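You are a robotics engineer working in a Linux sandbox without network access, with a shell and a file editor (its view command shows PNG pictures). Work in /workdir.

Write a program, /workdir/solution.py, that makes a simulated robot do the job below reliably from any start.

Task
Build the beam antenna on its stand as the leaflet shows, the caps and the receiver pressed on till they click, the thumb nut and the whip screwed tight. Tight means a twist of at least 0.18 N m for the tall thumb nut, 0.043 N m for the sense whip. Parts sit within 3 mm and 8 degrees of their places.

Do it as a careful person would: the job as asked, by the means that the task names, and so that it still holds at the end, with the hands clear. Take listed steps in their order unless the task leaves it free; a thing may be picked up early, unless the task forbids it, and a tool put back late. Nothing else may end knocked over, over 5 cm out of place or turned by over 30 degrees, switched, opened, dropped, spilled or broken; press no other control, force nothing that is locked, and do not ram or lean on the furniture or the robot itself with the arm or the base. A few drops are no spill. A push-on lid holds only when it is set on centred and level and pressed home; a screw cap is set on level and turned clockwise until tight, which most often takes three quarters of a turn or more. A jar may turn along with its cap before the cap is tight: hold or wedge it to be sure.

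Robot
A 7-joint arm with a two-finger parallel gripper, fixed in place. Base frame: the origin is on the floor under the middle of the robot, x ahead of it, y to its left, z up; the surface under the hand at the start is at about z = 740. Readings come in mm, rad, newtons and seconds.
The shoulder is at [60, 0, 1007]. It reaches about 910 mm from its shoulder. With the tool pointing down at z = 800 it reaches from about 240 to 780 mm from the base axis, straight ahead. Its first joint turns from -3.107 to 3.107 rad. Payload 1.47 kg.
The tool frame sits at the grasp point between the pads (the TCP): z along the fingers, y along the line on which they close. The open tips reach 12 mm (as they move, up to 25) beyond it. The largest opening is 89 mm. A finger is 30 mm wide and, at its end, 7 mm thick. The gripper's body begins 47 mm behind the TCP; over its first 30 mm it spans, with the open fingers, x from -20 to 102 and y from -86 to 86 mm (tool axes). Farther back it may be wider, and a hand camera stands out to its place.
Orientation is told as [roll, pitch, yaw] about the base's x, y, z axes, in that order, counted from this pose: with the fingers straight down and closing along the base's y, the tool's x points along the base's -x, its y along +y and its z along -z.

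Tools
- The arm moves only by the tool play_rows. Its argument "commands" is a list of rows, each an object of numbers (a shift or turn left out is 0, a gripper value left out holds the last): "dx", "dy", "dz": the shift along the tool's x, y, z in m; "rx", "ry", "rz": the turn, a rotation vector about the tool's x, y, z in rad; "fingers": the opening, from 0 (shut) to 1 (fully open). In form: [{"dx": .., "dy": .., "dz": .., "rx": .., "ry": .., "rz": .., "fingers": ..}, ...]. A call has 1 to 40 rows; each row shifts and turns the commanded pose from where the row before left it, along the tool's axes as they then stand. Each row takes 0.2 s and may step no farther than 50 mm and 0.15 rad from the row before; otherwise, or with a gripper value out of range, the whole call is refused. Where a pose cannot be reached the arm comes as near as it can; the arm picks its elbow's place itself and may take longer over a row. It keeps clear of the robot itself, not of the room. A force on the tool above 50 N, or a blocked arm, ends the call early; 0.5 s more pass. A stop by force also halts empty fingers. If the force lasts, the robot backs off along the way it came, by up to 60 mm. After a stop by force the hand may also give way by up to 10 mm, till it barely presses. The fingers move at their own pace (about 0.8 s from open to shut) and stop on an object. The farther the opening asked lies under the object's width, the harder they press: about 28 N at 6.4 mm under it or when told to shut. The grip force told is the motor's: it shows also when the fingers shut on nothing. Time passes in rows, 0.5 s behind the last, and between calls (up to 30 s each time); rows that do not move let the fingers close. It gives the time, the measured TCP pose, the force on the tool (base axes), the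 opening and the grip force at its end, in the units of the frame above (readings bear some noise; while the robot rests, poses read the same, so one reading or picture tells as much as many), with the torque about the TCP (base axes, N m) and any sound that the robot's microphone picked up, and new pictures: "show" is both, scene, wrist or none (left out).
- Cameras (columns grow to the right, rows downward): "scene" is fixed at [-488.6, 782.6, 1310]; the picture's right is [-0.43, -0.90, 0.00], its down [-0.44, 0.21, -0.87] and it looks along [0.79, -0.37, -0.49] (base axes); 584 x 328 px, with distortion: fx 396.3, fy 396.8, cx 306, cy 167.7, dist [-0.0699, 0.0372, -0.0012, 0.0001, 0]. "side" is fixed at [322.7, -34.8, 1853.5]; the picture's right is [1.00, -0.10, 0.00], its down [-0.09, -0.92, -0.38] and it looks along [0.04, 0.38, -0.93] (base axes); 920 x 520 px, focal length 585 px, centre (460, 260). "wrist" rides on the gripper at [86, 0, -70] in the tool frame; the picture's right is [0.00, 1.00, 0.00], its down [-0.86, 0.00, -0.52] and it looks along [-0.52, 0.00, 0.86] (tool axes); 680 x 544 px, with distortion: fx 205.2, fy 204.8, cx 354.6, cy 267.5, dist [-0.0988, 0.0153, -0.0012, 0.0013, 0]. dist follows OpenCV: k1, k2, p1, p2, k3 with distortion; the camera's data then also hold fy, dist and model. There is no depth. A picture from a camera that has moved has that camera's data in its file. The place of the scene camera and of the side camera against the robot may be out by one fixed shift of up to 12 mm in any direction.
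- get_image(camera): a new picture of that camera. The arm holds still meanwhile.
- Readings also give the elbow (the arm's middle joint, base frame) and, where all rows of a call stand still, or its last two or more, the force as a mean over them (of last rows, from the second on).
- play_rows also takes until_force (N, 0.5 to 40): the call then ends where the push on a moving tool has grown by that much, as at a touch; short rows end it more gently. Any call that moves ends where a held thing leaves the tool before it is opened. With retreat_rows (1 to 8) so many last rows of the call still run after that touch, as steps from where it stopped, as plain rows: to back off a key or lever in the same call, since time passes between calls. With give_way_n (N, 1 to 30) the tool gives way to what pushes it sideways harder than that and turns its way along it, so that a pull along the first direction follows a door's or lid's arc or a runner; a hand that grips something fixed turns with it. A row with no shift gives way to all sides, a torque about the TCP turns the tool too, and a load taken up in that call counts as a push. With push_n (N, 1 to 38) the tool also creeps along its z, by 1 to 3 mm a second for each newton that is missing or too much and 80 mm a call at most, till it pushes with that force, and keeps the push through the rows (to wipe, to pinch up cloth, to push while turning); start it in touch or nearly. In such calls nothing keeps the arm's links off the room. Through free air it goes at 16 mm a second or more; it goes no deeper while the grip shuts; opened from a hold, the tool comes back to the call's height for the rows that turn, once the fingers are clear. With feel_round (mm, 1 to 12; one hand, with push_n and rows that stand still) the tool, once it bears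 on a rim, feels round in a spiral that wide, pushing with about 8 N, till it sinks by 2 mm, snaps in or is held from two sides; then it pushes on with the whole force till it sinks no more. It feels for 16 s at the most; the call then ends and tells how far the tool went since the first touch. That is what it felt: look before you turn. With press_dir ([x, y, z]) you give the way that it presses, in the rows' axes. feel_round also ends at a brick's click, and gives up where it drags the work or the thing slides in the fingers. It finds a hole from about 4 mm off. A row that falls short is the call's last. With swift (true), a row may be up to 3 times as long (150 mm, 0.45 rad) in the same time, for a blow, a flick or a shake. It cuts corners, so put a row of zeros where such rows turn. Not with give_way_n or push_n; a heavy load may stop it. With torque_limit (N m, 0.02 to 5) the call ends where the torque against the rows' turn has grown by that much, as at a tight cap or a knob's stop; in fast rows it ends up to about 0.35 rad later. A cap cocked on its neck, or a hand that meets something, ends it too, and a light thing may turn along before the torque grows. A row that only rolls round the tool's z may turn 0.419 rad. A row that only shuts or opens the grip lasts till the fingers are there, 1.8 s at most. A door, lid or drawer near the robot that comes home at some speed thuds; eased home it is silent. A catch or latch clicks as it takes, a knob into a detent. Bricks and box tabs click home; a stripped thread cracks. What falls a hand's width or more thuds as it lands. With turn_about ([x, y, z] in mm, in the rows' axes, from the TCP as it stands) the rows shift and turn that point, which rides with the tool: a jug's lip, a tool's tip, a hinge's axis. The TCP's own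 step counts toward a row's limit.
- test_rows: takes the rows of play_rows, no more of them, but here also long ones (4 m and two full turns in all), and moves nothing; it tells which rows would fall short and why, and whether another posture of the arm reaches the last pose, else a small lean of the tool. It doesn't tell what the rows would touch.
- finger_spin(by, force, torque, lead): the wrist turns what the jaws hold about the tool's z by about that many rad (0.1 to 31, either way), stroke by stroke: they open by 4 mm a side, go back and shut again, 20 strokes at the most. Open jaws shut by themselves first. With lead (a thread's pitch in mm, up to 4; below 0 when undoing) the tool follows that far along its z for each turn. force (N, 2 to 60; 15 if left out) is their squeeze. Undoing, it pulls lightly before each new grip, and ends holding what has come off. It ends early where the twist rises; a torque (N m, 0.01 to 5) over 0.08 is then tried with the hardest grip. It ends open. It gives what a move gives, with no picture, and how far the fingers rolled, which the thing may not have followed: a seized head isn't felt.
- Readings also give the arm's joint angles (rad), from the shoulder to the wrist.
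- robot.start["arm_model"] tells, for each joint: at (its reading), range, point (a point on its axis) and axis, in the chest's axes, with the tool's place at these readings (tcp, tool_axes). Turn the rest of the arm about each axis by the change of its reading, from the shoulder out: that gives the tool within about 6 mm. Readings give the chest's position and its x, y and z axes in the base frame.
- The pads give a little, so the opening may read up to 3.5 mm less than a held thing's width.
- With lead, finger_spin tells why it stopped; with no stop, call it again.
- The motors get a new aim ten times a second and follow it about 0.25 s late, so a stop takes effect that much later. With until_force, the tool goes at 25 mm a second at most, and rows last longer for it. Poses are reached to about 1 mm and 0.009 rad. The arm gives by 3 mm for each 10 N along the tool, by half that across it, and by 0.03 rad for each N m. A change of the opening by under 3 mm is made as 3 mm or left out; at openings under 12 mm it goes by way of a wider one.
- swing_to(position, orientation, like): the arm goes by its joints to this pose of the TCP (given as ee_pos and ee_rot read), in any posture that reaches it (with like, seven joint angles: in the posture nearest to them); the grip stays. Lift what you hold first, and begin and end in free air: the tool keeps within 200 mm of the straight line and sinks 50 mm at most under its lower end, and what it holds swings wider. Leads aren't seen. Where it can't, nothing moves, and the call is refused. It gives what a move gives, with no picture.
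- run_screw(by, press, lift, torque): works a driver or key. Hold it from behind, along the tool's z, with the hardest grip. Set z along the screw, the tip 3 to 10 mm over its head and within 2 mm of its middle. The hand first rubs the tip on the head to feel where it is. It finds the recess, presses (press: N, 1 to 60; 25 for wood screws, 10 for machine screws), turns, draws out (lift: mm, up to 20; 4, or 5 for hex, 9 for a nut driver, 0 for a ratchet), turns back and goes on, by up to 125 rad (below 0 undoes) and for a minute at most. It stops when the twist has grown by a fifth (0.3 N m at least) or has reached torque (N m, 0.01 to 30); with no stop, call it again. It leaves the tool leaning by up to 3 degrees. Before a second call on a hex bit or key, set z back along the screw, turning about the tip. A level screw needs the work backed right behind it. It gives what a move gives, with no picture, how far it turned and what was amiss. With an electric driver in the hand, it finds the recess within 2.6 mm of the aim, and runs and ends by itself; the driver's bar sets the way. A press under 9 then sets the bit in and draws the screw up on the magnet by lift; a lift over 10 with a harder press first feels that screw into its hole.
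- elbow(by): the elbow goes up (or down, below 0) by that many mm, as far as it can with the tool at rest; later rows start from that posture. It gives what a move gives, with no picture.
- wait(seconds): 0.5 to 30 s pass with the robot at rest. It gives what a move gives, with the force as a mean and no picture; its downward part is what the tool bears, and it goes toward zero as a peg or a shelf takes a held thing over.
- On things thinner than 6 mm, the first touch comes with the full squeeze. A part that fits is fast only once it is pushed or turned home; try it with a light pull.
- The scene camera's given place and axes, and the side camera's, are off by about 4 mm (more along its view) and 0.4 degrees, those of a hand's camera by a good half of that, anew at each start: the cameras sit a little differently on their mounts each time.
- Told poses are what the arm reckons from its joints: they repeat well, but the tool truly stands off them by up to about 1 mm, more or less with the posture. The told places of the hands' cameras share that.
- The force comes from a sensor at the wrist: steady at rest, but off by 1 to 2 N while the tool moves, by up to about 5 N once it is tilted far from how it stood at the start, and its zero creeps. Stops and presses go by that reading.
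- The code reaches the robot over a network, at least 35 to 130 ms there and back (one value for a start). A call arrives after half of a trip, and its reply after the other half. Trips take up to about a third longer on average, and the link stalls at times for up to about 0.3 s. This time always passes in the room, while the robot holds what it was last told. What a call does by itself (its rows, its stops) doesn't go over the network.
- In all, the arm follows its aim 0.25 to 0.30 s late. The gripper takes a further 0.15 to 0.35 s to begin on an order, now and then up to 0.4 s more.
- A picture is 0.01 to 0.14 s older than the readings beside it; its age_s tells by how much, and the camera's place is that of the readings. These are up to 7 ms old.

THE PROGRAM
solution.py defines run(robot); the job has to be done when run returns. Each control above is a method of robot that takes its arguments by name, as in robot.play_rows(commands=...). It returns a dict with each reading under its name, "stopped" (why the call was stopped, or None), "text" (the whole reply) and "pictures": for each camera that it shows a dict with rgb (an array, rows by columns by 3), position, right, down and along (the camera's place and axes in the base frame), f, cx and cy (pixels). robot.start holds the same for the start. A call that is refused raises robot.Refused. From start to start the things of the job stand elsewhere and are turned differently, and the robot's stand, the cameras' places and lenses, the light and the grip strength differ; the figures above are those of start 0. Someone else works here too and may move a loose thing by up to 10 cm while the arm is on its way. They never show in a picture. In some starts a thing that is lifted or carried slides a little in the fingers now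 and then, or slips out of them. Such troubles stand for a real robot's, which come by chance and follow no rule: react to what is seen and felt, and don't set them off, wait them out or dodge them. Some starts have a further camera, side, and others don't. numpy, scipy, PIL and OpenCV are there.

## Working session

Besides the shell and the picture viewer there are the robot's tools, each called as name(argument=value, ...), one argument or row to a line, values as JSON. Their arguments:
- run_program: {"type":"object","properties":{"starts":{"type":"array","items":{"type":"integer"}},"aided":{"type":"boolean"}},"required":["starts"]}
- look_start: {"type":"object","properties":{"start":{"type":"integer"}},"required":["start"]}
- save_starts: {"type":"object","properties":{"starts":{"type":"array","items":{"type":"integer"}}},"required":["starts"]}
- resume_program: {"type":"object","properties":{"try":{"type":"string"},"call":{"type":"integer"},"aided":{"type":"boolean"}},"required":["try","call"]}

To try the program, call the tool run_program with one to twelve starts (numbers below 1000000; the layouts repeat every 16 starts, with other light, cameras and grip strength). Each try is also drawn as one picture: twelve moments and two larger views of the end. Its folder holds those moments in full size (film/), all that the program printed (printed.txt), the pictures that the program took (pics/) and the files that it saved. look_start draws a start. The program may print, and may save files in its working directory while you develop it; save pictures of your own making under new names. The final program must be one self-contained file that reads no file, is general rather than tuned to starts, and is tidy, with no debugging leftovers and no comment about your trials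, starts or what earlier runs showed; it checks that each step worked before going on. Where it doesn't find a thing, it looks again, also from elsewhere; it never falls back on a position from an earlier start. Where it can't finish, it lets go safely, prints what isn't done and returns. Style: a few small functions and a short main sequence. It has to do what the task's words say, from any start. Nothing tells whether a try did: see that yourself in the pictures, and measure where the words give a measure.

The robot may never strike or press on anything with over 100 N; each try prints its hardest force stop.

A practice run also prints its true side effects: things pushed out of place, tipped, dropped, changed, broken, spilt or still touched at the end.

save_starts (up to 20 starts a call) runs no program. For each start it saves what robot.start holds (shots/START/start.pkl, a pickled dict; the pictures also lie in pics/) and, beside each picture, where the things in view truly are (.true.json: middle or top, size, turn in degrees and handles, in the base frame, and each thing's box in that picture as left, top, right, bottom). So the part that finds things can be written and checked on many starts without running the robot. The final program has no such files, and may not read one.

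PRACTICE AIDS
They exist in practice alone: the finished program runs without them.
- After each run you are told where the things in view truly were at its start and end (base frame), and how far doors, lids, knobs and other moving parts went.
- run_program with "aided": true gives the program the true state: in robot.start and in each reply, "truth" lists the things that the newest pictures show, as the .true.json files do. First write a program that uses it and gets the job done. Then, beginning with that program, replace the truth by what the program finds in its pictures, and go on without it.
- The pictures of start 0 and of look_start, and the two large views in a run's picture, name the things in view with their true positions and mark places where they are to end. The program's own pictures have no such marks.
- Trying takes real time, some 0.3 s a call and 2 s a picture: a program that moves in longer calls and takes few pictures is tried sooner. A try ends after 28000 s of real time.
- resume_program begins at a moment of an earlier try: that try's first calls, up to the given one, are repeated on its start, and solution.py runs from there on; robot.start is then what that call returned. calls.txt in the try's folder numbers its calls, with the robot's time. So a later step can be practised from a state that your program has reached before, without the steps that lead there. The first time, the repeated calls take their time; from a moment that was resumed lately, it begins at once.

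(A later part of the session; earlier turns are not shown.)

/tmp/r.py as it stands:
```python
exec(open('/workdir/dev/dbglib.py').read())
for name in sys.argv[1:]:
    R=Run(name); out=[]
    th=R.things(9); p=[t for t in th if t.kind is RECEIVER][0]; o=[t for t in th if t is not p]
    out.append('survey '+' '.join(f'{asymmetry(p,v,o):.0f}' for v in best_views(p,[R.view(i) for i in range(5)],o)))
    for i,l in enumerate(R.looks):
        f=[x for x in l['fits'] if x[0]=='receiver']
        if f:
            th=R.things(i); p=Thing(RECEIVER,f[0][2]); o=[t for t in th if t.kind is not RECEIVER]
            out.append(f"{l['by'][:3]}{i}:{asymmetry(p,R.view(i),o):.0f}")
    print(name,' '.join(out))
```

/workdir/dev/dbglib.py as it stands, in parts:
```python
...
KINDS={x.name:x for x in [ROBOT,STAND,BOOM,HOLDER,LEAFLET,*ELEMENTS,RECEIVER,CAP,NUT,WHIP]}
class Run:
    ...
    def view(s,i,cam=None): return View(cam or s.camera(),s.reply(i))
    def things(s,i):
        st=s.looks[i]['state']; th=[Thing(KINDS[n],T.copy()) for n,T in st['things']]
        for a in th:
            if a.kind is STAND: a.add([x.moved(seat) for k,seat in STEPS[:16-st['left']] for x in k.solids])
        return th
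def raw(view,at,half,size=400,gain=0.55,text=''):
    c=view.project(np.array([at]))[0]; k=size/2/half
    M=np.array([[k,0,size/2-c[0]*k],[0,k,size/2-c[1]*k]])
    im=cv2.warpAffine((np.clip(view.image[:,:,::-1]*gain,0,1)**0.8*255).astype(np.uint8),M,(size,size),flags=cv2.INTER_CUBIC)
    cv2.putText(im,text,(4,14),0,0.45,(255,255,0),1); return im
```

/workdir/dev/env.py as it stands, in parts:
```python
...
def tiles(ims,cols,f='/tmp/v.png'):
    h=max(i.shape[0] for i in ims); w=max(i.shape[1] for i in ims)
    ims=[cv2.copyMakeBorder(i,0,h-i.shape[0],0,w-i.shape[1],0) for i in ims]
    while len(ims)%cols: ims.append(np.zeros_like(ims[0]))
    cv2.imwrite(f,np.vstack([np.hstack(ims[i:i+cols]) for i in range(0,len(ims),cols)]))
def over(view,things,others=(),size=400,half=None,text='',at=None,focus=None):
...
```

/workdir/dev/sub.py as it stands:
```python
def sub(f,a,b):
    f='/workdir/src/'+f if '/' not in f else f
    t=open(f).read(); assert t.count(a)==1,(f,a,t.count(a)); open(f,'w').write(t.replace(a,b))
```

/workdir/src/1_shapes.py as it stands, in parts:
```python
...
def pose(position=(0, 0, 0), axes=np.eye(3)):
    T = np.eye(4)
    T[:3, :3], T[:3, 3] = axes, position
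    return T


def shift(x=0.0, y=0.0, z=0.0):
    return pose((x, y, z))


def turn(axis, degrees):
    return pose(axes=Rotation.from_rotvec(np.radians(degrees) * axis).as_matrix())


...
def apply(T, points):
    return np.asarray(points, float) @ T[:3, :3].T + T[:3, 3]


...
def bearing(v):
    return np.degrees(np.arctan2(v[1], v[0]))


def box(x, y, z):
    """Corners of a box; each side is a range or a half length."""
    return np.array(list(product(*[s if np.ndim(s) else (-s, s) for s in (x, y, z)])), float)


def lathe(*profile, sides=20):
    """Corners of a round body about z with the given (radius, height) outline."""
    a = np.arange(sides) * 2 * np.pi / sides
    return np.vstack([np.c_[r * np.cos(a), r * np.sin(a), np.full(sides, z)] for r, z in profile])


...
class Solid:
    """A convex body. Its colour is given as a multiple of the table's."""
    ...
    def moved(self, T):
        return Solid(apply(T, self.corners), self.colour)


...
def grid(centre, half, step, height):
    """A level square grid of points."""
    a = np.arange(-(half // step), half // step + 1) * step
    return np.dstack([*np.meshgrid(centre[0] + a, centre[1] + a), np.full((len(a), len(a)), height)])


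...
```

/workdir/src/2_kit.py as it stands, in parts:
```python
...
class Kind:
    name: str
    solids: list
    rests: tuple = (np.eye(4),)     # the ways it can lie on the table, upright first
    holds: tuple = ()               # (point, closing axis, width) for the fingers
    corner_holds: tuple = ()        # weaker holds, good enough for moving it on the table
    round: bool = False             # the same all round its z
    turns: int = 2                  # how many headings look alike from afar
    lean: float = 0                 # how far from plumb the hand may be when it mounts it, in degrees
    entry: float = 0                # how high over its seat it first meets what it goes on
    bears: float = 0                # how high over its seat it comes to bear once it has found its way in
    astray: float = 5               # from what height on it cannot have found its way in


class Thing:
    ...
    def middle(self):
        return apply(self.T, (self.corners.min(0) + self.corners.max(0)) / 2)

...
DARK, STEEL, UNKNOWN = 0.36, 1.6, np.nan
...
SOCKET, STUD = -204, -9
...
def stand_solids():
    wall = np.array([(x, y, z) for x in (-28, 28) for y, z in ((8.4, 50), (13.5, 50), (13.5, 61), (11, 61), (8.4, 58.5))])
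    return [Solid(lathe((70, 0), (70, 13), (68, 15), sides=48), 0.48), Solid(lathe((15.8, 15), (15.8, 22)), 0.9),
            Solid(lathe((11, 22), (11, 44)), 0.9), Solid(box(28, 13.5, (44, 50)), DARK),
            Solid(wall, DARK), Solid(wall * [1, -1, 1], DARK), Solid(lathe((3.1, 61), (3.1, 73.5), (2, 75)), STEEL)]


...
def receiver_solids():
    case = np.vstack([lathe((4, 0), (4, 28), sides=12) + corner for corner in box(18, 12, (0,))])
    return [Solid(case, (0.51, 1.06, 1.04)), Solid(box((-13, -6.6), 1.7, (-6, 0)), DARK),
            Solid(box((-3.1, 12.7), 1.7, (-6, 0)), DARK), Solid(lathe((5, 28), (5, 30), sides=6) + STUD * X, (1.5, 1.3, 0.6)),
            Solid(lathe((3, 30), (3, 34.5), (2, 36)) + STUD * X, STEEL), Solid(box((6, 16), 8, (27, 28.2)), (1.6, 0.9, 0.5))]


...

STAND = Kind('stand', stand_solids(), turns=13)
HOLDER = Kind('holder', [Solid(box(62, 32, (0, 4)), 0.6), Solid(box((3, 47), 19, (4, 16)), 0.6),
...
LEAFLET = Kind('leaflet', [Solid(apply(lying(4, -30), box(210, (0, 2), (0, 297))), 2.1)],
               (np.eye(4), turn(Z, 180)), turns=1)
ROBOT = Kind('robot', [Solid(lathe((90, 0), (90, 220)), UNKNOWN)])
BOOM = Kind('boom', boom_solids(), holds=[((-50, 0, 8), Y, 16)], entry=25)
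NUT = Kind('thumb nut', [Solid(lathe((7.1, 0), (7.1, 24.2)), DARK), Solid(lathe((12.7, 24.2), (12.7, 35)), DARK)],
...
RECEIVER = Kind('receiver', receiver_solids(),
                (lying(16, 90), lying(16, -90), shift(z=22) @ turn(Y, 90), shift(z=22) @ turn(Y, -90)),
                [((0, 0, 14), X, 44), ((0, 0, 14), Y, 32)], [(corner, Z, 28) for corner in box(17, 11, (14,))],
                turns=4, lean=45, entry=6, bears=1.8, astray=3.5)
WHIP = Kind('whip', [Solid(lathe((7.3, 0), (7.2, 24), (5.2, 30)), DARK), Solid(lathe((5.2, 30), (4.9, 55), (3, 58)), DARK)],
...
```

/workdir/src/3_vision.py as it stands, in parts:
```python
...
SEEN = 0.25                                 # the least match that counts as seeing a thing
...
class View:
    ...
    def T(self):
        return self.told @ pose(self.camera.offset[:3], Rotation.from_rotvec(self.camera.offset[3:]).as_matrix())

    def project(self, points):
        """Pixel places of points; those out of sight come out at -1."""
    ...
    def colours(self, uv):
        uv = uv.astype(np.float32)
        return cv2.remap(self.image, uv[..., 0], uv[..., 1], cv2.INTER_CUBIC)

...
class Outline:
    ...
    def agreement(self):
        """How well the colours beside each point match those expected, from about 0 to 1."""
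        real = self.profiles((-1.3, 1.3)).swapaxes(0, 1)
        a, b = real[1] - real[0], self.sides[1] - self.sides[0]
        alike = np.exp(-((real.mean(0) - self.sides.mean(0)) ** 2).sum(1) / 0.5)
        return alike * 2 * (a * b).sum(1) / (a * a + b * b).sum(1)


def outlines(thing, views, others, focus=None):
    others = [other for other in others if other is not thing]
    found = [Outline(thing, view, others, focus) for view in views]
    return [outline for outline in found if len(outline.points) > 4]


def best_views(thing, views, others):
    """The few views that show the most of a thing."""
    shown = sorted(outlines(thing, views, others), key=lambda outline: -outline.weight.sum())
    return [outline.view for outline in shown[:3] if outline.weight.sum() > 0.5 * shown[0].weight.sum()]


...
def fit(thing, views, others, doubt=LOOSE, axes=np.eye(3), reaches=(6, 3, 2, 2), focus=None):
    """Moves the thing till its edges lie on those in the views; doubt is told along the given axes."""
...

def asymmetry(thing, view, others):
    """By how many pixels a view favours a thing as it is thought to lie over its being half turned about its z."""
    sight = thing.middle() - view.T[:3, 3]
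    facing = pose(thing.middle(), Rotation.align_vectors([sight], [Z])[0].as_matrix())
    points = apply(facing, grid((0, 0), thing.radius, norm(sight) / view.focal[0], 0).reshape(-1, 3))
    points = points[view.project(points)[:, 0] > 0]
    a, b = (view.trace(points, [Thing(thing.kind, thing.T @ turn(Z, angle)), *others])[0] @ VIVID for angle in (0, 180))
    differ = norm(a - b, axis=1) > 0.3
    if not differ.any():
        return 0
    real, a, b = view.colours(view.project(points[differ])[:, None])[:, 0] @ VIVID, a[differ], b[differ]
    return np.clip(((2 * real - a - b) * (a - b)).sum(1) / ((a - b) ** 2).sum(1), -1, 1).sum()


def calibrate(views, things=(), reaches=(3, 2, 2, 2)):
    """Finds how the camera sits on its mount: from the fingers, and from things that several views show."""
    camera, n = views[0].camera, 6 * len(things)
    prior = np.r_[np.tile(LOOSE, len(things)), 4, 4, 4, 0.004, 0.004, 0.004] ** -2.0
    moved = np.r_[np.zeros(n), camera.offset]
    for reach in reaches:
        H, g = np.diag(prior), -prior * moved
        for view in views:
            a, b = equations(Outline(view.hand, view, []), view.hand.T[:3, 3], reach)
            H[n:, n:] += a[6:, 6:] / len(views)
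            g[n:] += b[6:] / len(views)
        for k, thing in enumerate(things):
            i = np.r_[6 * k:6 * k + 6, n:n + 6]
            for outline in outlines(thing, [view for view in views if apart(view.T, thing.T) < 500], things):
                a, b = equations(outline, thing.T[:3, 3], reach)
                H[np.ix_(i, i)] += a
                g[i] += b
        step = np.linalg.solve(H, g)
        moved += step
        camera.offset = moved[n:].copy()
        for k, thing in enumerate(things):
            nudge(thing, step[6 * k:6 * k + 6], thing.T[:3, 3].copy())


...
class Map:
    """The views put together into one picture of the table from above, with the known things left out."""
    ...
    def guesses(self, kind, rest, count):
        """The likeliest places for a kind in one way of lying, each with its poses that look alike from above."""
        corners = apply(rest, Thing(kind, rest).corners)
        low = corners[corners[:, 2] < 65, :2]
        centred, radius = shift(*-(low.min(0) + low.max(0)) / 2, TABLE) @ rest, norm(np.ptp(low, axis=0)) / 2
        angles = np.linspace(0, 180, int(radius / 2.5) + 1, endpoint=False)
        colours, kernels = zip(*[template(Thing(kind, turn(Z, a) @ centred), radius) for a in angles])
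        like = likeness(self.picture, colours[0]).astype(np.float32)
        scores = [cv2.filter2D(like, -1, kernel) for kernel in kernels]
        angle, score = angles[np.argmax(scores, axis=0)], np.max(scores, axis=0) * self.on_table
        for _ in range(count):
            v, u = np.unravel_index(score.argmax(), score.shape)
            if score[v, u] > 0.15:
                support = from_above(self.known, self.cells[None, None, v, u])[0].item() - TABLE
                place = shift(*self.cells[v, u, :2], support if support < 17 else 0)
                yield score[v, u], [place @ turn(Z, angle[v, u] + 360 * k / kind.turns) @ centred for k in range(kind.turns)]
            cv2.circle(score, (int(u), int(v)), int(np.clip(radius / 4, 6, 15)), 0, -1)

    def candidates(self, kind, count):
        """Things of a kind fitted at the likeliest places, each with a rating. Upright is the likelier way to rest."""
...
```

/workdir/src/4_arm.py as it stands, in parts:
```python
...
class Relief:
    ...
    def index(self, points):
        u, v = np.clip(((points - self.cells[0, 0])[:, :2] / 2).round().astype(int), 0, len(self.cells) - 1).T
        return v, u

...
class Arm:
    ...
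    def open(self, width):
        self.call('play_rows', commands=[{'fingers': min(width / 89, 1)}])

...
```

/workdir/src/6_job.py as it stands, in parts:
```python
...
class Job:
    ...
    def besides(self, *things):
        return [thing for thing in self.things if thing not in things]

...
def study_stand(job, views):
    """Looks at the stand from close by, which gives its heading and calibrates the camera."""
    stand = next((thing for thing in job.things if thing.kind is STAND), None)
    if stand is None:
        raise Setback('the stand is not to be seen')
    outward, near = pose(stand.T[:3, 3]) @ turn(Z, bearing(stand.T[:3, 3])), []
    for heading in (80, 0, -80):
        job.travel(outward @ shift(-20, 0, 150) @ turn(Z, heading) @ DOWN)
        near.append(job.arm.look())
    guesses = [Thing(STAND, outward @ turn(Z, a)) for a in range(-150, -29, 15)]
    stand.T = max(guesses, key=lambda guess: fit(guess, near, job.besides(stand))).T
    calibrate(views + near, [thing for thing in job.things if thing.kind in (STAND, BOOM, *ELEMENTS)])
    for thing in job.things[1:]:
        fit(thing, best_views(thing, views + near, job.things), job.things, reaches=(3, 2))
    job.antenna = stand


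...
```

View /tmp/v.png

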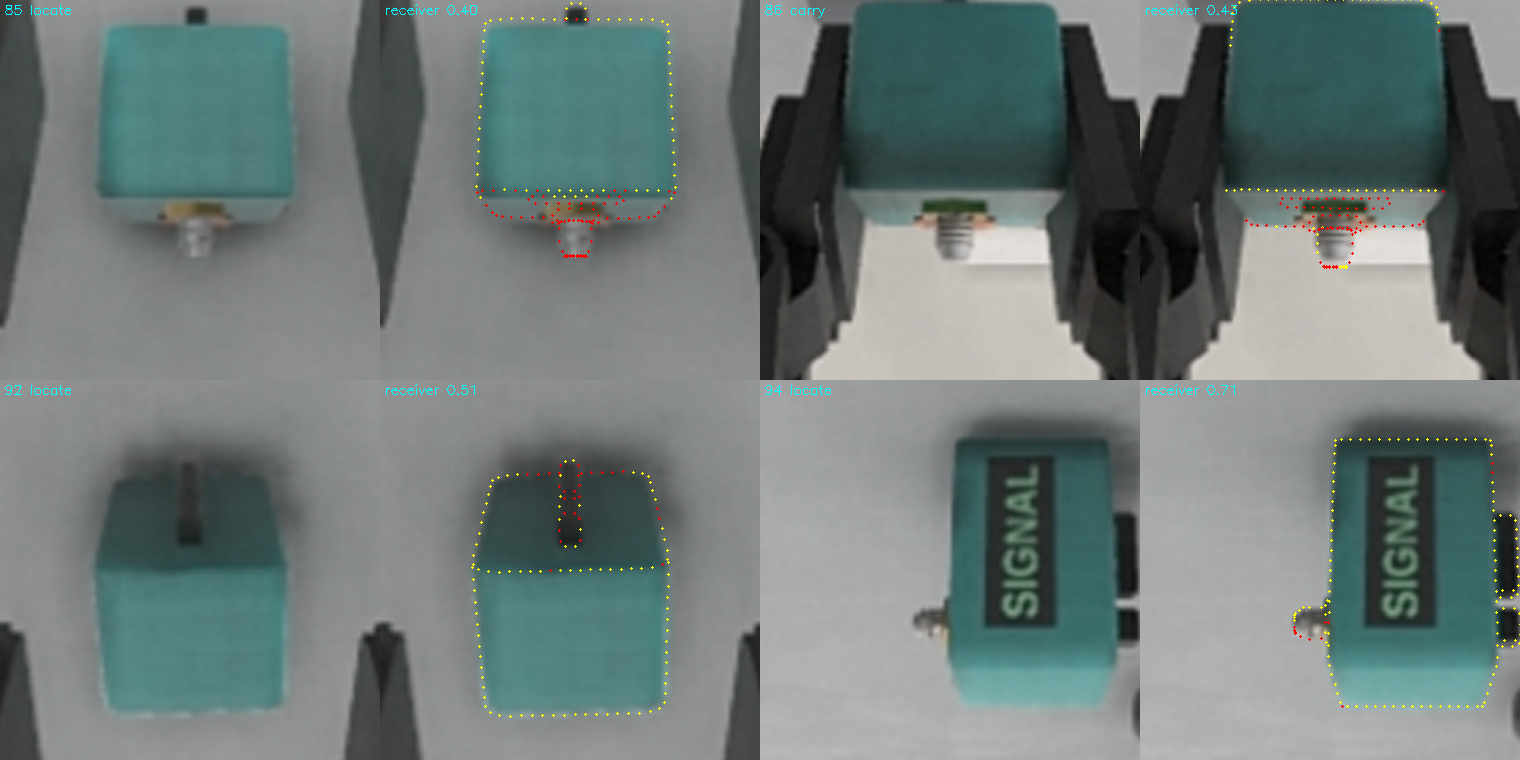

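```bash
cd /workdir; cat > /tmp/a.py <<'E'
exec(open('/workdir/dev/dbglib.py').read())
ims=[]
for name,i in (('033_start1',64),('034_start0',70),('034_start9',25),('034_start9',26),('034_start15',21),('034_start15',22),('034_start6',64),('034_start10',22)):
    R=Run(name); v=R.view(i); f=[x for x in R.looks[i]['fits'] if x[0]=='receiver'][0]
    ims.append(raw(v,apply(f[2],(0,0,22)),55,380,text=f'{name} {i}'))
tiles(ims,4)
E
python3 /tmp/a.py
```

```text
(no output)
```

View /tmp/v.png

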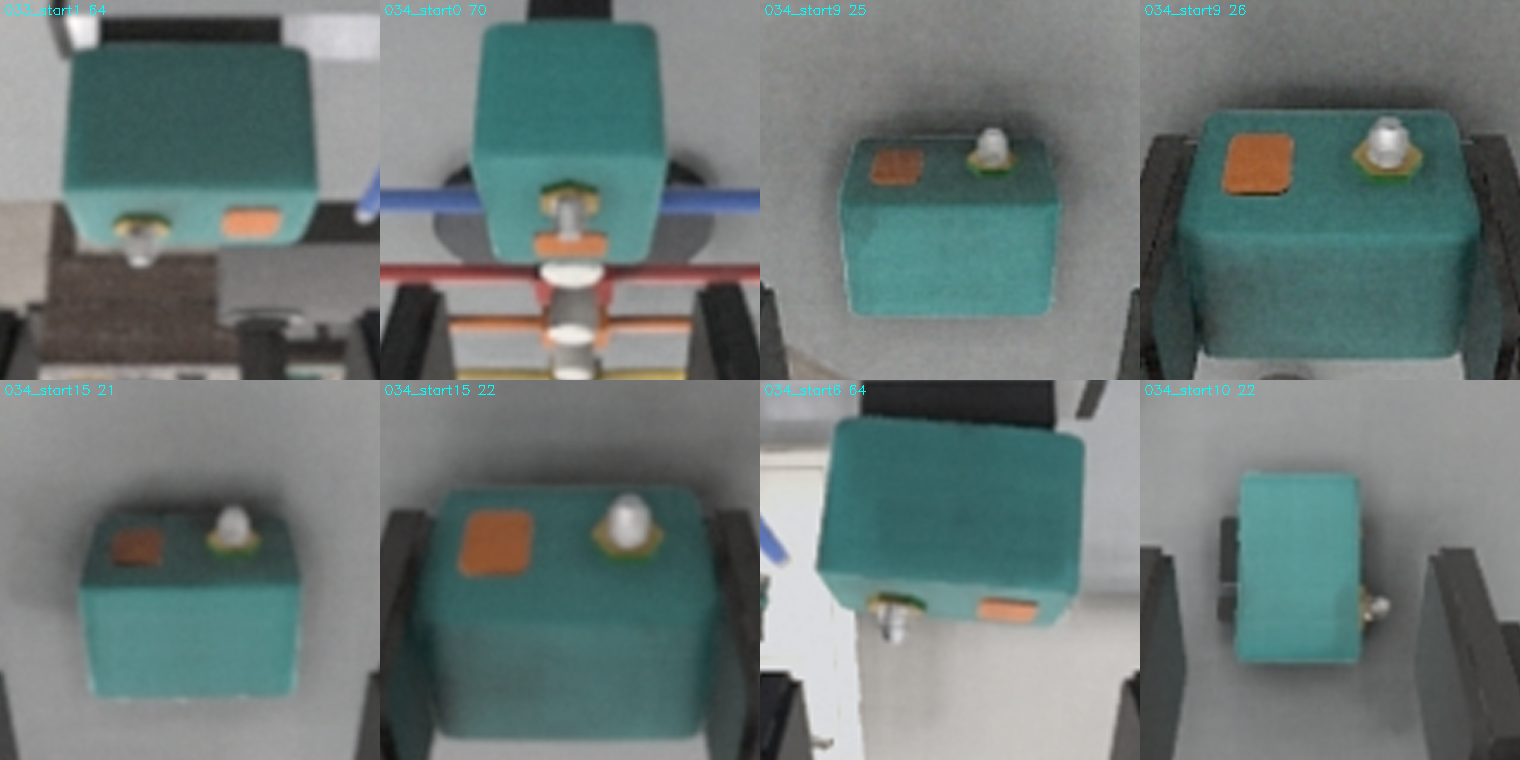

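```bash
cd /workdir; cat > /tmp/a.py <<'E'
exec(open('/workdir/dev/dbglib.py').read())
ims=[]
def face(v,T,y):
    u,w=np.meshgrid(np.arange(-25,25,0.125),np.arange(38,-8,-0.125))
    P=apply(T,np.c_[u.ravel(),np.full(u.size,y),w.ravel()])
    im=v.colours(v.project(P).reshape(*u.shape,2))
    return im
R=Run('034_start10'); v=R.view(94); T=[x for x in R.looks[94]['fits'] if x[0]=='receiver'][0][2]
y=16*np.sign(apply(inv(T),v.T[:3,3])[1]); print(y)
im=face(v,T,y); print(im[150:230,100:300].mean((0,1)), im[150:230,100:300].min((0,1)))
ims.append((np.clip(im[:,:,::-1]*0.55,0,1)**0.8*255).astype(np.uint8))
for name,i in (('033_start1',62),('033_start2',65),('033_start3',28),('034_start0',22),('034_start4',17),('034_start5',20),('034_start6',62),('034_start7',20),('034_start8',22),('034_start9',25),('034_start12',75),('034_start13',18),('034_start14',36),('034_start15',21),('034_start10',22)):
    R=Run(name); v=R.view(i); T=[x for x in R.looks[i]['fits'] if x[0]=='receiver'][0][2]
    y=16*np.sign(apply(inv(T),v.T[:3,3])[1])
    im=(np.clip(face(v,T,y)[:,:,::-1]*0.55,0,1)**0.8*255).astype(np.uint8); cv2.putText(im,f'{name} {y} up{T[2,1]:.1f}',(4,20),0,0.7,(0,0,255),2); ims.append(im)
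tiles([cv2.resize(i,None,fx=0.7,fy=0.7) for i in ims],4)
E
python3 /tmp/a.py
```

```text
-16.0
[0.3  0.43 0.36] [0.07 0.18 0.13]
```

View /tmp/v.png

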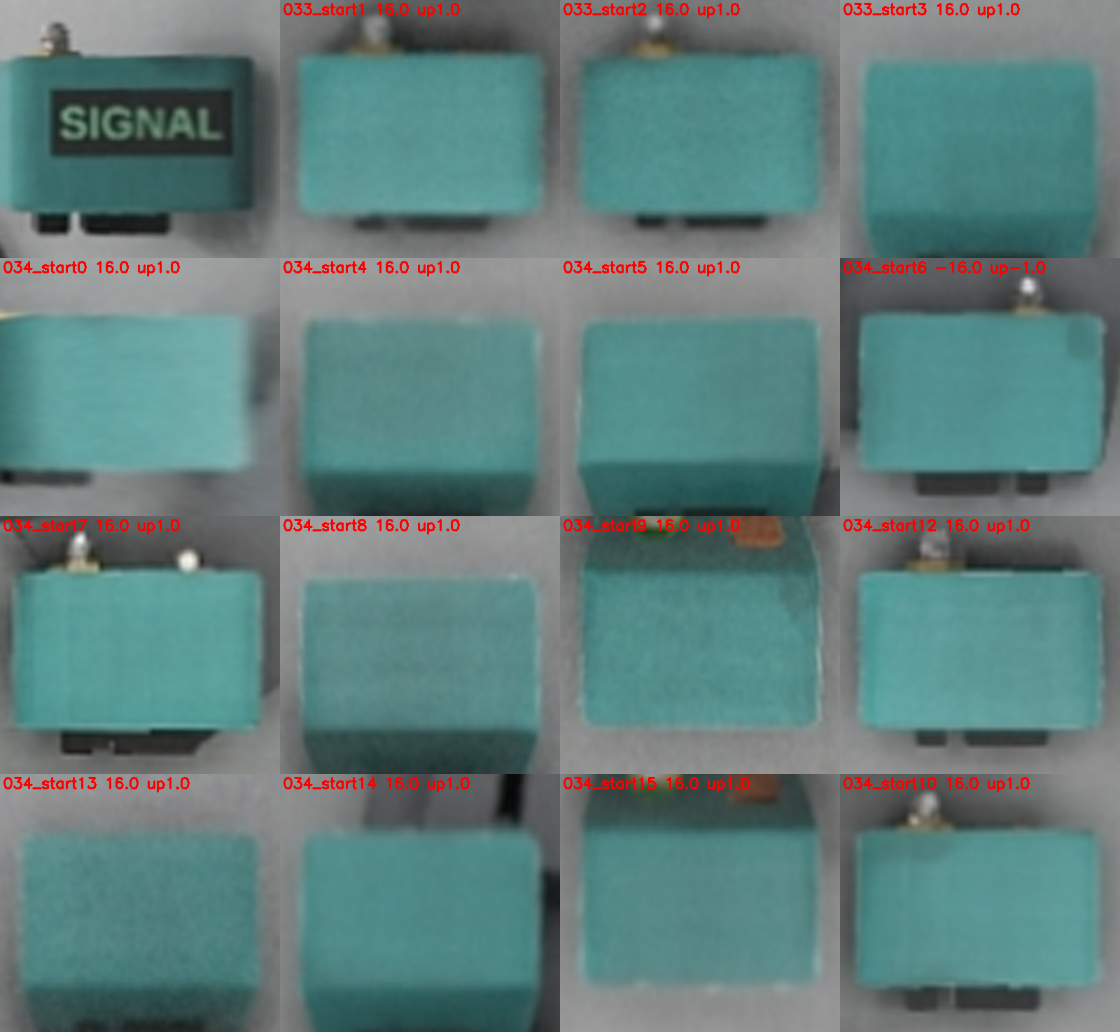

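```bash
cd /workdir; cat > /tmp/a.py <<'E'
exec(open('/workdir/dev/dbglib.py').read())
def face(v,T,y):
    u,w=np.meshgrid(np.arange(-25,25,0.125),np.arange(38,-8,-0.125))
    P=apply(T,np.c_[u.ravel(),np.full(u.size,y),w.ravel()])
    return v.colours(v.project(P).reshape(*u.shape,2))
R=Run('034_start10'); v=R.view(94); T=[x for x in R.looks[94]['fits'] if x[0]=='receiver'][0][2]
im=face(v,T,-16)
print('label',im[130:220,80:325].mean((0,1)),'bg',im[130:142,80:325].mean((0,1)),'case',im[235:280,80:325].mean((0,1)))
E
python3 /tmp/a.py
python3 - <<'E'
exec(open('/workdir/dev/sub.py').read())
sub('2_kit.py','''    return [Solid(case, (0.51, 1.06, 1.04)), Solid(box((-13, -6.6), 1.7, (-6, 0)), DARK),
            Solid(box((-3.1, 12.7), 1.7, (-6, 0)), DARK), Solid(lathe((5, 28), (5, 30), sides=6) + STUD * X, (1.5, 1.3, 0.6)),
            Solid(lathe((3, 30), (3, 34.5), (2, 36)) + STUD * X, STEEL), Solid(box((6, 16), 8, (27, 28.2)), (1.6, 0.9, 0.5))]''',
'''    blades = [Solid(box(x, 1.7, (-6, 0)), DARK) for x in ((-13, -6.6), (-3.1, 12.7))]
    stud = [Solid(lathe((5, 28), (5, 30.5), sides=6), (1.5, 1.3, 0.6)), Solid(lathe((3, 30.5), (3, 34.5), (2, 36)), STEEL)]
    marks = [Solid(box((6, 16), 8, (27, 28.2)), (1.6, 0.9, 0.5)), Solid(box(16, (-16.2, -15), (10, 22)), (0.5, 0.64, 0.6))]
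    return [Solid(case, (0.51, 1.06, 1.04)), *blades, *marks, *[solid.moved(shift(STUD)) for solid in stud]]''')
E
python3 /tmp/r.py 033_start1 033_start2 033_start3 034_start0 034_start4 034_start5 034_start6 034_start7 034_start8 034_start9 034_start10 034_start12 034_start13 034_start14 034_start15
```

```text
label [0.27 0.36 0.31] bg [0.17 0.21 0.21] case [0.27 0.57 0.55]
033_start1 survey 108 54 40 loc62:337 car63:-19 ins64:1082
033_start2 survey 127 74 59 loc65:261 car66:-316 ins67:1190
033_start3 survey 113 43 loc28:243 car29:-251 loc82:206 car83:-295 loc84:386 car85:270 ins86:1018
034_start0 survey 111 101 30 loc22:371 car23:-38 loc68:6 car69:77 ins70:265
034_start4 survey 115 84 48 loc17:37 car18:-535 loc65:330 car66:99 ins67:1176
034_start5 survey 126 80 44 loc20:195 car21:-582 loc74:339 car75:-622 ins76:1000
034_start6 survey -125 -36 loc62:-368 car63:-121 ins64:-1230 loc80:-214 loc86:-222 loc92:443 loc98:-182
034_start7 survey 118 41 loc20:454 car21:373
034_start8 survey 120 93 43 loc22:-15 car23:-356
034_start9 survey -105 -38 loc25:392 car26:-5 loc71:406 car72:612 ins73:1084
034_start10 survey 91 59 24 loc22:308 car23:445 loc85:-11 car86:-104 loc92:-2 car93:-15 loc94:416 loc100:-0 loc106:-2 loc112:-3 loc118:-6 loc124:-0
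034_start12 survey 133 55 60 loc69:365 loc75:373 car76:136 ins77:1072
034_start13 survey 94 97 21 loc18:9 car19:-595
034_start14 survey 124 71 loc36:196 car37:-461 loc82:298 car83:168 ins84:1056
034_start15 survey 121 61 35 loc21:216 car22:-42 loc74:459 car75:221 ins76:1141
```

```bash
cd /workdir; cat > /tmp/r.py <<'E'
exec(open('/workdir/dev/dbglib.py').read())
def ev(thing,views,others): return sum((o.agreement()-0.25)@o.weight for o in outlines(thing,views,others))
def duel(p,v,o): return ev(p,[v],o)-ev(Thing(p.kind,p.T@turn(Z,180)),[v],o)
for name in sys.argv[1:]:
    R=Run(name); out=[]
    th=R.things(9); p=[t for t in th if t.kind is RECEIVER][0]; o=[t for t in th if t is not p]
    out.append('survey '+' '.join(f'{duel(p,v,o):.1f}' for v in best_views(p,[R.view(i) for i in range(5)],o)))
    for i,l in enumerate(R.looks):
        f=[x for x in l['fits'] if x[0]=='receiver']
        if f:
            th=R.things(i); p=Thing(RECEIVER,f[0][2]); o=[t for t in th if t.kind is not RECEIVER]
            out.append(f"{l['by'][:3]}{i}:{duel(p,R.view(i),o):.0f}")
    print(name,' '.join(out))
E
python3 /tmp/r.py 033_start1 033_start2 033_start3 034_start0 034_start4 034_start5 034_start6 034_start7 034_start8 034_start9 034_start10 034_start12 034_start13 034_start14 034_start15
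```

```text
033_start1 survey 7.0 5.9 7.7 loc62:16 car63:31 ins64:32
033_start2 survey 9.3 13.8 5.9 loc65:20 car66:25 ins67:35
033_start3 survey 6.7 8.9 loc28:21 car29:21 loc82:13 car83:26 loc84:20 car85:26 ins86:37
034_start0 survey 9.9 5.2 5.3 loc22:14 car23:3 loc68:4 car69:22 ins70:18
034_start4 survey 8.7 7.0 14.7 loc17:14 car18:22 loc65:18 car66:41 ins67:34
034_start5 survey 6.7 6.5 3.6 loc20:19 car21:21 loc74:24 car75:32 ins76:36
034_start6 survey -7.1 -4.7 loc62:-18 car63:-44 ins64:-26 loc80:-14 loc86:-13 loc92:-8 loc98:-10
034_start7 survey 11.8 9.9 loc20:16 car21:29
034_start8 survey 9.8 4.9 13.6 loc22:11 car23:19
034_start9 survey -6.8 -3.3 loc25:38 car26:52 loc71:17 car72:26 ins73:39
034_start10 survey 7.7 4.8 3.6 loc22:18 car23:35 loc85:-2 car86:-14 loc92:-0 car93:-4 loc94:44 loc100:-1 loc106:-7 loc112:-3 loc118:-3 loc124:-1
034_start12 survey 8.8 5.5 6.1 loc69:17 loc75:17 car76:36 ins77:32
034_start13 survey 5.1 10.7 5.9 loc18:11 car19:22
034_start14 survey 3.7 12.7 loc36:20 car37:20 loc82:17 car83:28 ins84:27
034_start15 survey 7.4 5.9 3.6 loc21:31 car22:59 loc74:18 car75:24 ins76:27
```

```bash
cd /workdir; python3 - <<'E'
exec(open('/workdir/dev/sub.py').read())
s=open('src/3_vision.py').read()
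a=s.index('def asymmetry'); b=s.index('def calibrate')
s=s[:a]+'''def support(thing, views, others):
    """Like match, but summed up: each edge that the views bear out adds to it, and each other one takes from it."""
    return sum((o.agreement() - SEEN) @ o.weight for o in outlines(thing, views, others))


def settle(part, views, others):
    """Turns the receiver half round if the views speak for that, as its case is the same both ways."""
    twin, others = Thing(part.kind, part.T @ turn(Z, 180)), [other for other in others if other is not part]
    if part.kind is RECEIVER and support(twin, views, others) > support(part, views, others) + 1:
        part.T = twin.T


'''+s[b:]
open('src/3_vision.py','w').write(s)
E
for r in 8 9 10 15 0; do grep -m3 "fit study_stand stand\|  stand \[" runs/034_start$r/log.txt | cut -c1-150; done
cat > /tmp/b.py <<'E'
exec(open('/workdir/dev/dbglib.py').read())
ims=[]
for name in ('034_start8','034_start10'):
    R=Run(name); idx=[i for i,l in enumerate(R.looks) if l['by']=='study_stand']
    th=R.things(idx[-1]+1); st=[t for t in th if t.kind is STAND][0]; print(idx,bearing(st.T[:,0]))
    for i in idx: ims.append(over(R.view(i),[st],[],480,60,f'{name} {i}',at=st.T[:3,3]+50*Z))
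tiles(ims,3)
E
python3 /tmp/b.py
```

```text
  18   61.3      fit study_stand stand 0.44 [523.6 140.2 740.0] y-82.3 t0.1 moved [-0.03 -0.05  0.01] turned 0.8 
  18   61.3    stand [523.6 140.2 740.0] y-82.3 t0.1
 276  519.1    stand [523.7 140.5 740.5] y-89.1 t0.1
  17   57.0      fit study_stand stand 0.54 [483.5 327.3 740.3] y-50.5 t0.1 moved [-0.01  0.02  0.08] turned 0.8 
  17   57.0    stand [483.5 327.3 740.3] y-50.5 t0.1
  87  192.2    stand [483.6 327.2 740.6] y-45.4 t0.1
  19   55.9      fit study_stand stand 0.49 [573.9 190.5 740.8] y-79.6 t0.2 moved [-0.01  0.    0.1 ] turned 1.1 
  19   55.9    stand [573.9 190.5 740.8] y-79.6 t0.2
 286  558.2    stand [573.9 190.6 740.9] y-89.0 t0.1
  19   57.9      fit study_stand stand 0.50 [523.3 -110.7 739.9] y-95.1 t0.1 moved [-0.05  0.   -0.04] turned 1.1 
  19   57.9    stand [523.3 -110.7 739.9] y-95.1 t0.1
 265  477.3    stand [523.5 -110.9 740.3] y-90.9 t0.1
  18   55.1      fit study_stand stand 0.57 [447.4 433.6 739.4] y-45.0 t0.0 moved [ 0.03 -0.08  0.07] turned 0.0 
  18   55.1    stand [447.4 433.6 739.4] y-45.0 t0.0
[5, 6, 7] -82.32664979307329
[5, 6, 7] -79.60877832191524
```

View /tmp/v.png

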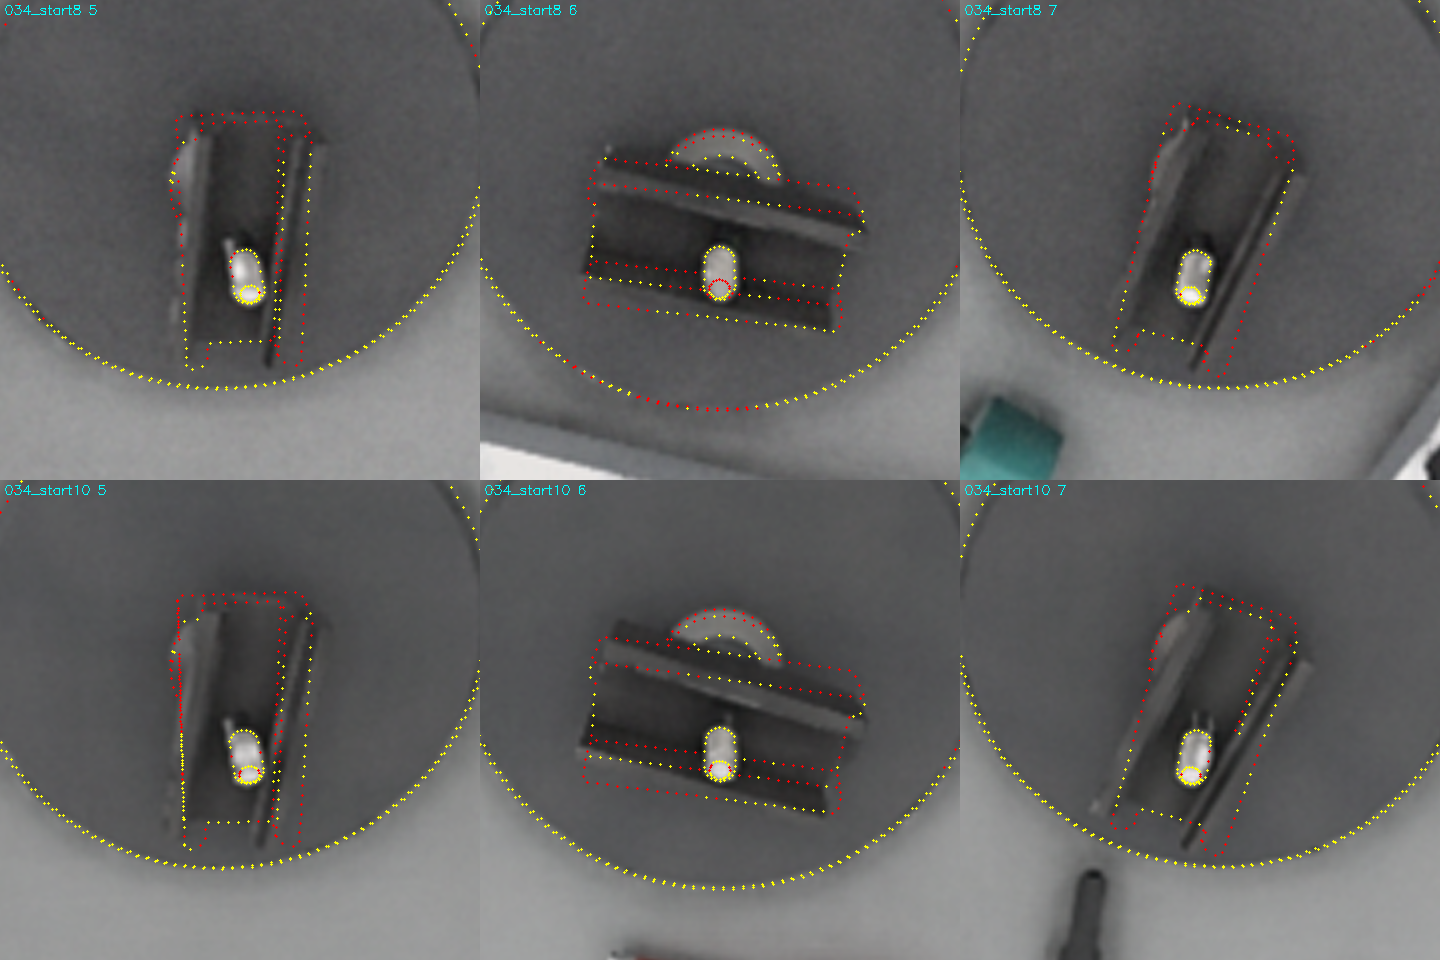

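```bash
cd /workdir; cat > /tmp/b.py <<'E'
exec(open('/workdir/dev/dbglib.py').read())
def solids(wc,fc):
    wall = np.array([(x, y, z) for x in (-28, 28) for y, z in ((8.4, 50), (13.5, 50), (13.5, 61), (11, 61), (8.4, 58.5))])
    return [Solid(lathe((70, 0), (70, 13), (68, 15), sides=48), 0.48), Solid(lathe((15.8, 15), (15.8, 22)), 0.9),
            Solid(lathe((11, 22), (11, 44)), 0.9), Solid(box(28, 13.5, (44, 50)), fc),
            Solid(wall, wc), Solid(wall * [1, -1, 1], wc), Solid(lathe((3.1, 61), (3.1, 73.5), (2, 75)), STEEL)]
K=Kind('s',solids(0.5,0.28))
def grain(views,T):
    pts=apply(T,grid((0,0),22,0.5,58))
    return sum((np.diff(np.median(v.colours(v.project(pts.reshape(-1,3)).reshape(*pts.shape[:2],2)).mean(2),axis=1))**2).sum() for v in views)
for d in sorted(glob.glob('/workdir/runs/03[34]_start*')):
    name=os.path.basename(d); R=Run(name); idx=[i for i,l in enumerate(R.looks) if l['by']=='study_stand']
    th=R.things(idx[-1]+1); st=[t for t in th if t.kind is STAND][0]; oth=[t for t in th if t is not st]; near=[R.view(i) for i in idx]
    outward=pose(st.T[:3,3])@turn(Z,bearing(st.T[:3,3]))
    A=np.arange(-180,0,0.5); sc=np.array([grain(near,outward@turn(Z,a)) for a in A]); k=sc.argmax(); far=sc[abs(A-A[k])>6].max()
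    g=[Thing(K,outward@turn(Z,a)) for a in range(-150,-29,15)]; r=[fit(x,near,oth) for x in g]; b=g[np.argmax(r)]; h0=bearing(b.T[:,0]); fit(b,near,oth,reaches=(3,2,2,2,2,2))
    print(name,'old %.1f'%bearing(st.T[:,0]),'grain %.1f'%(A[k]+bearing(st.T[:3,3])),'%.2f'%(far/sc[k]),'rel',A[k],'recoloured %.1f %.1f'%(h0,bearing(b.T[:,0])),np.round(max(r),2))
E
time python3 /tmp/b.py
```

```text
033_start1 old -90.1 grain -89.7 0.67 rel -94.0 recoloured -89.4 -90.3 0.56
033_start2 old -91.0 grain -90.1 0.57 rel -83.5 recoloured -92.7 -90.1 0.56
033_start3 old -45.1 grain -45.0 0.56 rel -84.0 recoloured -47.8 -46.2 0.59
034_start0 old -45.0 grain -44.9 0.43 rel -89.0 recoloured -44.8 -44.7 0.57
034_start10 old -79.6 grain -90.1 0.56 rel -108.5 recoloured -76.5 -80.0 0.5
034_start12 old -90.4 grain -90.5 0.37 rel -84.0 recoloured -93.2 -91.0 0.57
034_start13 old -89.4 grain -89.7 0.65 rel -94.0 recoloured -88.6 -89.6 0.55
034_start14 old -89.9 grain -89.7 0.71 rel -94.0 recoloured -87.5 -88.8 0.56
034_start15 old -95.1 grain -90.9 0.47 rel -79.0 recoloured -97.7 -95.8 0.52
034_start4 old -89.9 grain -89.7 0.73 rel -94.0 recoloured -88.9 -90.0 0.57
034_start5 old -90.1 grain -90.2 0.51 rel -94.5 recoloured -88.6 -90.0 0.55
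034_start6 old -44.6 grain -45.0 0.47 rel -94.0 recoloured -43.4 -44.6 0.6
034_start7 old -45.1 grain -45.5 0.30 rel -89.5 recoloured -44.9 -44.7 0.59
034_start8 old -82.3 grain -90.0 0.57 rel -105.0 recoloured -80.4 -82.6 0.46
034_start9 old -50.5 grain -44.9 0.32 rel -79.0 recoloured -50.3 -47.6 0.56
real	0m54.873s
user	0m54.411s
sys	0m0.384s
```

```bash
cd /workdir
python3 - <<'E'
exec(open('/workdir/dev/sub.py').read())
sub('2_kit.py',"""    turns: int = 2                  # how many headings look alike from afar
""","""    turns: int = 2                  # how many headings look alike from afar
    slides: tuple = (0,)            # how far along its length it may lie off its look from afar
""")
sub('2_kit.py',"STAND = Kind('stand', stand_solids(), turns=13)","STAND = Kind('stand', stand_solids(), turns=4)")
sub('2_kit.py',"holds=[((-50, 0, 8), Y, 16)], entry=25)","holds=[((-50, 0, 8), Y, 16)], slides=range(-48, 49, 16), entry=25)")
sub('2_kit.py',"""Solid(box(28, 13.5, (44, 50)), DARK),
            Solid(wall, DARK), Solid(wall * [1, -1, 1], DARK),""","""Solid(box(28, 13.5, (44, 50)), 0.28),
            Solid(wall, 0.5), Solid(wall * [1, -1, 1], 0.5),""")
sub('2_kit.py',"entry=6, bears=1.8, astray=3.5)","entry=6, bears=1.8, astray=4.6)")
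sub('3_vision.py',"""                yield score[v, u], [place @ turn(Z, angle[v, u] + 360 * k / kind.turns) @ centred for k in range(kind.turns)]
""","""                yield score[v, u], [place @ turn(Z, angle[v, u] + 360 * k / kind.turns) @ shift(slide) @ centred
                                    for k in range(kind.turns) for slide in kind.slides]
""")
sub('3_vision.py',"""def calibrate(""","""def grain(views, T):
    \"\"\"How clearly the views show lines along the x axis of a pose, close around its origin.\"\"\"
    cells = apply(T, grid((0, 0), 22, 0.5, 0))
    patches = [view.colours(view.project(cells.reshape(-1, 3)).reshape(*cells.shape[:2], 2)) for view in views]
    return (np.diff(np.median(np.mean(patches, axis=3), axis=2)) ** 2).sum()


def calibrate(""")
sub('6_job.py',"""    guesses = [Thing(STAND, outward @ turn(Z, a)) for a in range(-150, -29, 15)]
    stand.T = max(guesses, key=lambda guess: fit(guess, near, job.besides(stand))).T
""","""    fit(stand, near, job.things)
    guesses = [pose(stand.T[:3, 3], outward[:3, :3]) @ turn(Z, a) for a in np.arange(-180, 0, 0.5)]
    stand.T = max(guesses, key=lambda T: grain(near, T @ shift(z=58)))
""")
E
cat > /tmp/c.py <<'E'
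# replay every logged survey's find of one kind and compare with truth
exec(open('/workdir/dev/dbglib.py').read())
kind=KINDS[sys.argv[1]]
for name in sys.argv[2:]:
    R=Run(name); idx=[i for i,l in enumerate(R.looks) if l['by']=='look_round']
    for k in range(0,len(idx),5):
        ids=idx[k:k+5]; st=R.looks[ids[0]]['state']
        if st['left']<16 and kind is BOOM: continue
        views=[R.view(i) for i in ids]; known=[t for t in R.things(ids[0]) if t.kind in (ROBOT,LEAFLET,STAND)]
        tr={t['name']:t for i in ids for t in R.looks[i]['reply'].get('truth',[])}
        tr=[t for n,t in tr.items() if kind.name.split()[0] in n]
        t0=time.time(); ch=Map(views,(400,100),800,known); c=sorted(ch.candidates(kind,3),key=lambda e:-e[0])
        print(name,ids[0],[(round(r,2),t.middle().round(0).tolist(),round(bearing(t.T[:,0]))) for r,t in c[:2]],[(t['centre'],t['yaw']) for t in tr],round(time.time()-t0,1))
E
python3 /tmp/c.py boom 034_start8 034_start10 034_start15 034_start9 034_start0 034_start4 034_start5 034_start6 034_start7 034_start12 034_start13 034_start14
```

```text
034_start8 0 [(np.float64(0.83), [417.0, 117.0, 759.0], -92), (np.float64(0.81), [417.0, 116.0, 759.0], -92)] [([417.0, 116.0, 759.0], -92.0)] 9.1
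034_start8 28 [(np.float64(0.77), [416.0, 116.0, 759.0], -92), (np.float64(0.35), [415.0, 71.0, 759.0], 88)] [([416.0, 115.0, 759.0], -92.0)] 12.1
034_start10 0 [(np.float64(0.82), [362.0, 196.0, 759.0], 100), (np.float64(0.71), [362.0, 196.0, 759.0], 100)] [([362.0, 195.0, 759.0], 100.0)] 7.8
034_start10 30 [(np.float64(0.82), [362.0, 195.0, 759.0], 100), (np.float64(0.7), [362.0, 195.0, 759.0], 100)] [([361.0, 194.0, 759.0], 100.0)] 8.3
034_start15 0 [(np.float64(0.75), [330.0, -183.0, 759.0], 90), (np.float64(0.73), [330.0, -183.0, 759.0], 90)] [([330.0, -183.0, 759.0], 90.0)] 8.0
034_start15 27 [(np.float64(0.76), [329.0, -183.0, 759.0], 90), (np.float64(0.76), [329.0, -183.0, 759.0], 90)] [([329.0, -183.0, 759.0], 90.0)] 6.8
034_start9 0 [(np.float64(0.76), [304.0, 205.0, 759.0], 145), (np.float64(0.76), [304.0, 204.0, 759.0], 145)] [([303.0, 205.0, 759.0], 145.0)] 9.9
034_start9 16 [(np.float64(0.83), [303.0, 205.0, 759.0], 145), (np.float64(0.83), [303.0, 205.0, 759.0], 145)] [([303.0, 205.0, 759.0], 145.0)] 7.1
034_start0 0 [(np.float64(0.77), [298.0, 304.0, 759.0], 140), (np.float64(0.75), [298.0, 304.0, 759.0], 140)] [([298.0, 303.0, 759.0], 140.0)] 7.1
034_start4 0 [(np.float64(0.71), [394.0, 53.0, 759.0], 95), (np.float64(0.71), [394.0, 53.0, 759.0], 95)] [([393.0, 53.0, 759.0], 95.0)] 6.6
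034_start5 0 [(np.float64(0.82), [348.0, -30.0, 759.0], 80), (np.float64(0.82), [348.0, -30.0, 759.0], 80)] [([347.0, -30.0, 759.0], 80.0)] 8.2
034_start6 0 [(np.float64(0.79), [306.0, 233.0, 759.0], 130), (np.float64(0.79), [306.0, 233.0, 759.0], 130)] [([306.0, 233.0, 759.0], 130.0)] 8.9
034_start7 0 [(np.float64(0.8), [338.0, 228.0, 759.0], -47), (np.float64(0.8), [338.0, 228.0, 759.0], -47)] [([338.0, 228.0, 759.0], -47.0)] 10.3
034_start12 0 [(np.float64(0.82), [376.0, -86.0, 759.0], -91), (np.float64(0.82), [376.0, -86.0, 759.0], -91)] [([376.0, -86.0, 759.0], -91.0)] 6.7
034_start13 0 [(np.float64(0.54), [273.0, 109.0, 759.0], -94), (np.float64(0.53), [273.0, 109.0, 759.0], -94)] [([272.0, 109.0, 759.0], -94.0)] 6.9
034_start13 21 [(np.float64(0.59), [273.0, 109.0, 759.0], -94), (np.float64(0.57), [273.0, 108.0, 759.0], -94)] [([272.0, 109.0, 759.0], -94.0)] 9.3
034_start13 27 [(np.float64(0.52), [273.0, 109.0, 759.0], -94), (np.float64(0.51), [273.0, 109.0, 759.0], -94)] [([272.0, 109.0, 759.0], -94.0)] 7.2
034_start13 33 [(np.float64(0.6), [273.0, 109.0, 759.0], -94), (np.float64(0.57), [273.0, 109.0, 759.0], -94)] [([272.0, 109.0, 759.0], -94.0)] 9.9
034_start13 39 [(np.float64(0.53), [273.0, 108.0, 759.0], -94), (np.float64(0.5), [273.0, 108.0, 759.0], -94)] [([272.0, 109.0, 759.0], -94.0)] 8.0
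034_start13 45 [(np.float64(0.59), [273.0, 109.0, 759.0], -94), (np.float64(0.57), [273.0, 109.0, 759.0], -94)] [([272.0, 109.0, 759.0], -94.0)] 8.5
034_start13 51 [(np.float64(0.52), [273.0, 109.0, 759.0], -94), (np.float64(0.52), [273.0, 109.0, 759.0], -94)] [([272.0, 109.0, 759.0], -94.0)] 7.1
034_start14 0 [(np.float64(0.77), [351.0, 19.0, 759.0], -91), (np.float64(0.72), [351.0, 19.0, 759.0], -91)] [([350.0, 19.0, 759.0], -91.0)] 7.5
034_start14 9 [(np.float64(0.74), [350.0, 19.0, 759.0], -91), (np.float64(0.72), [351.0, 20.0, 759.0], -91)] [([350.0, 19.0, 759.0], -91.0)] 7.9
034_start14 19 [(np.float64(0.77), [351.0, 19.0, 759.0], -91), (np.float64(0.71), [350.0, 20.0, 759.0], -91)] [([350.0, 19.0, 759.0], -91.0)] 8.6
```

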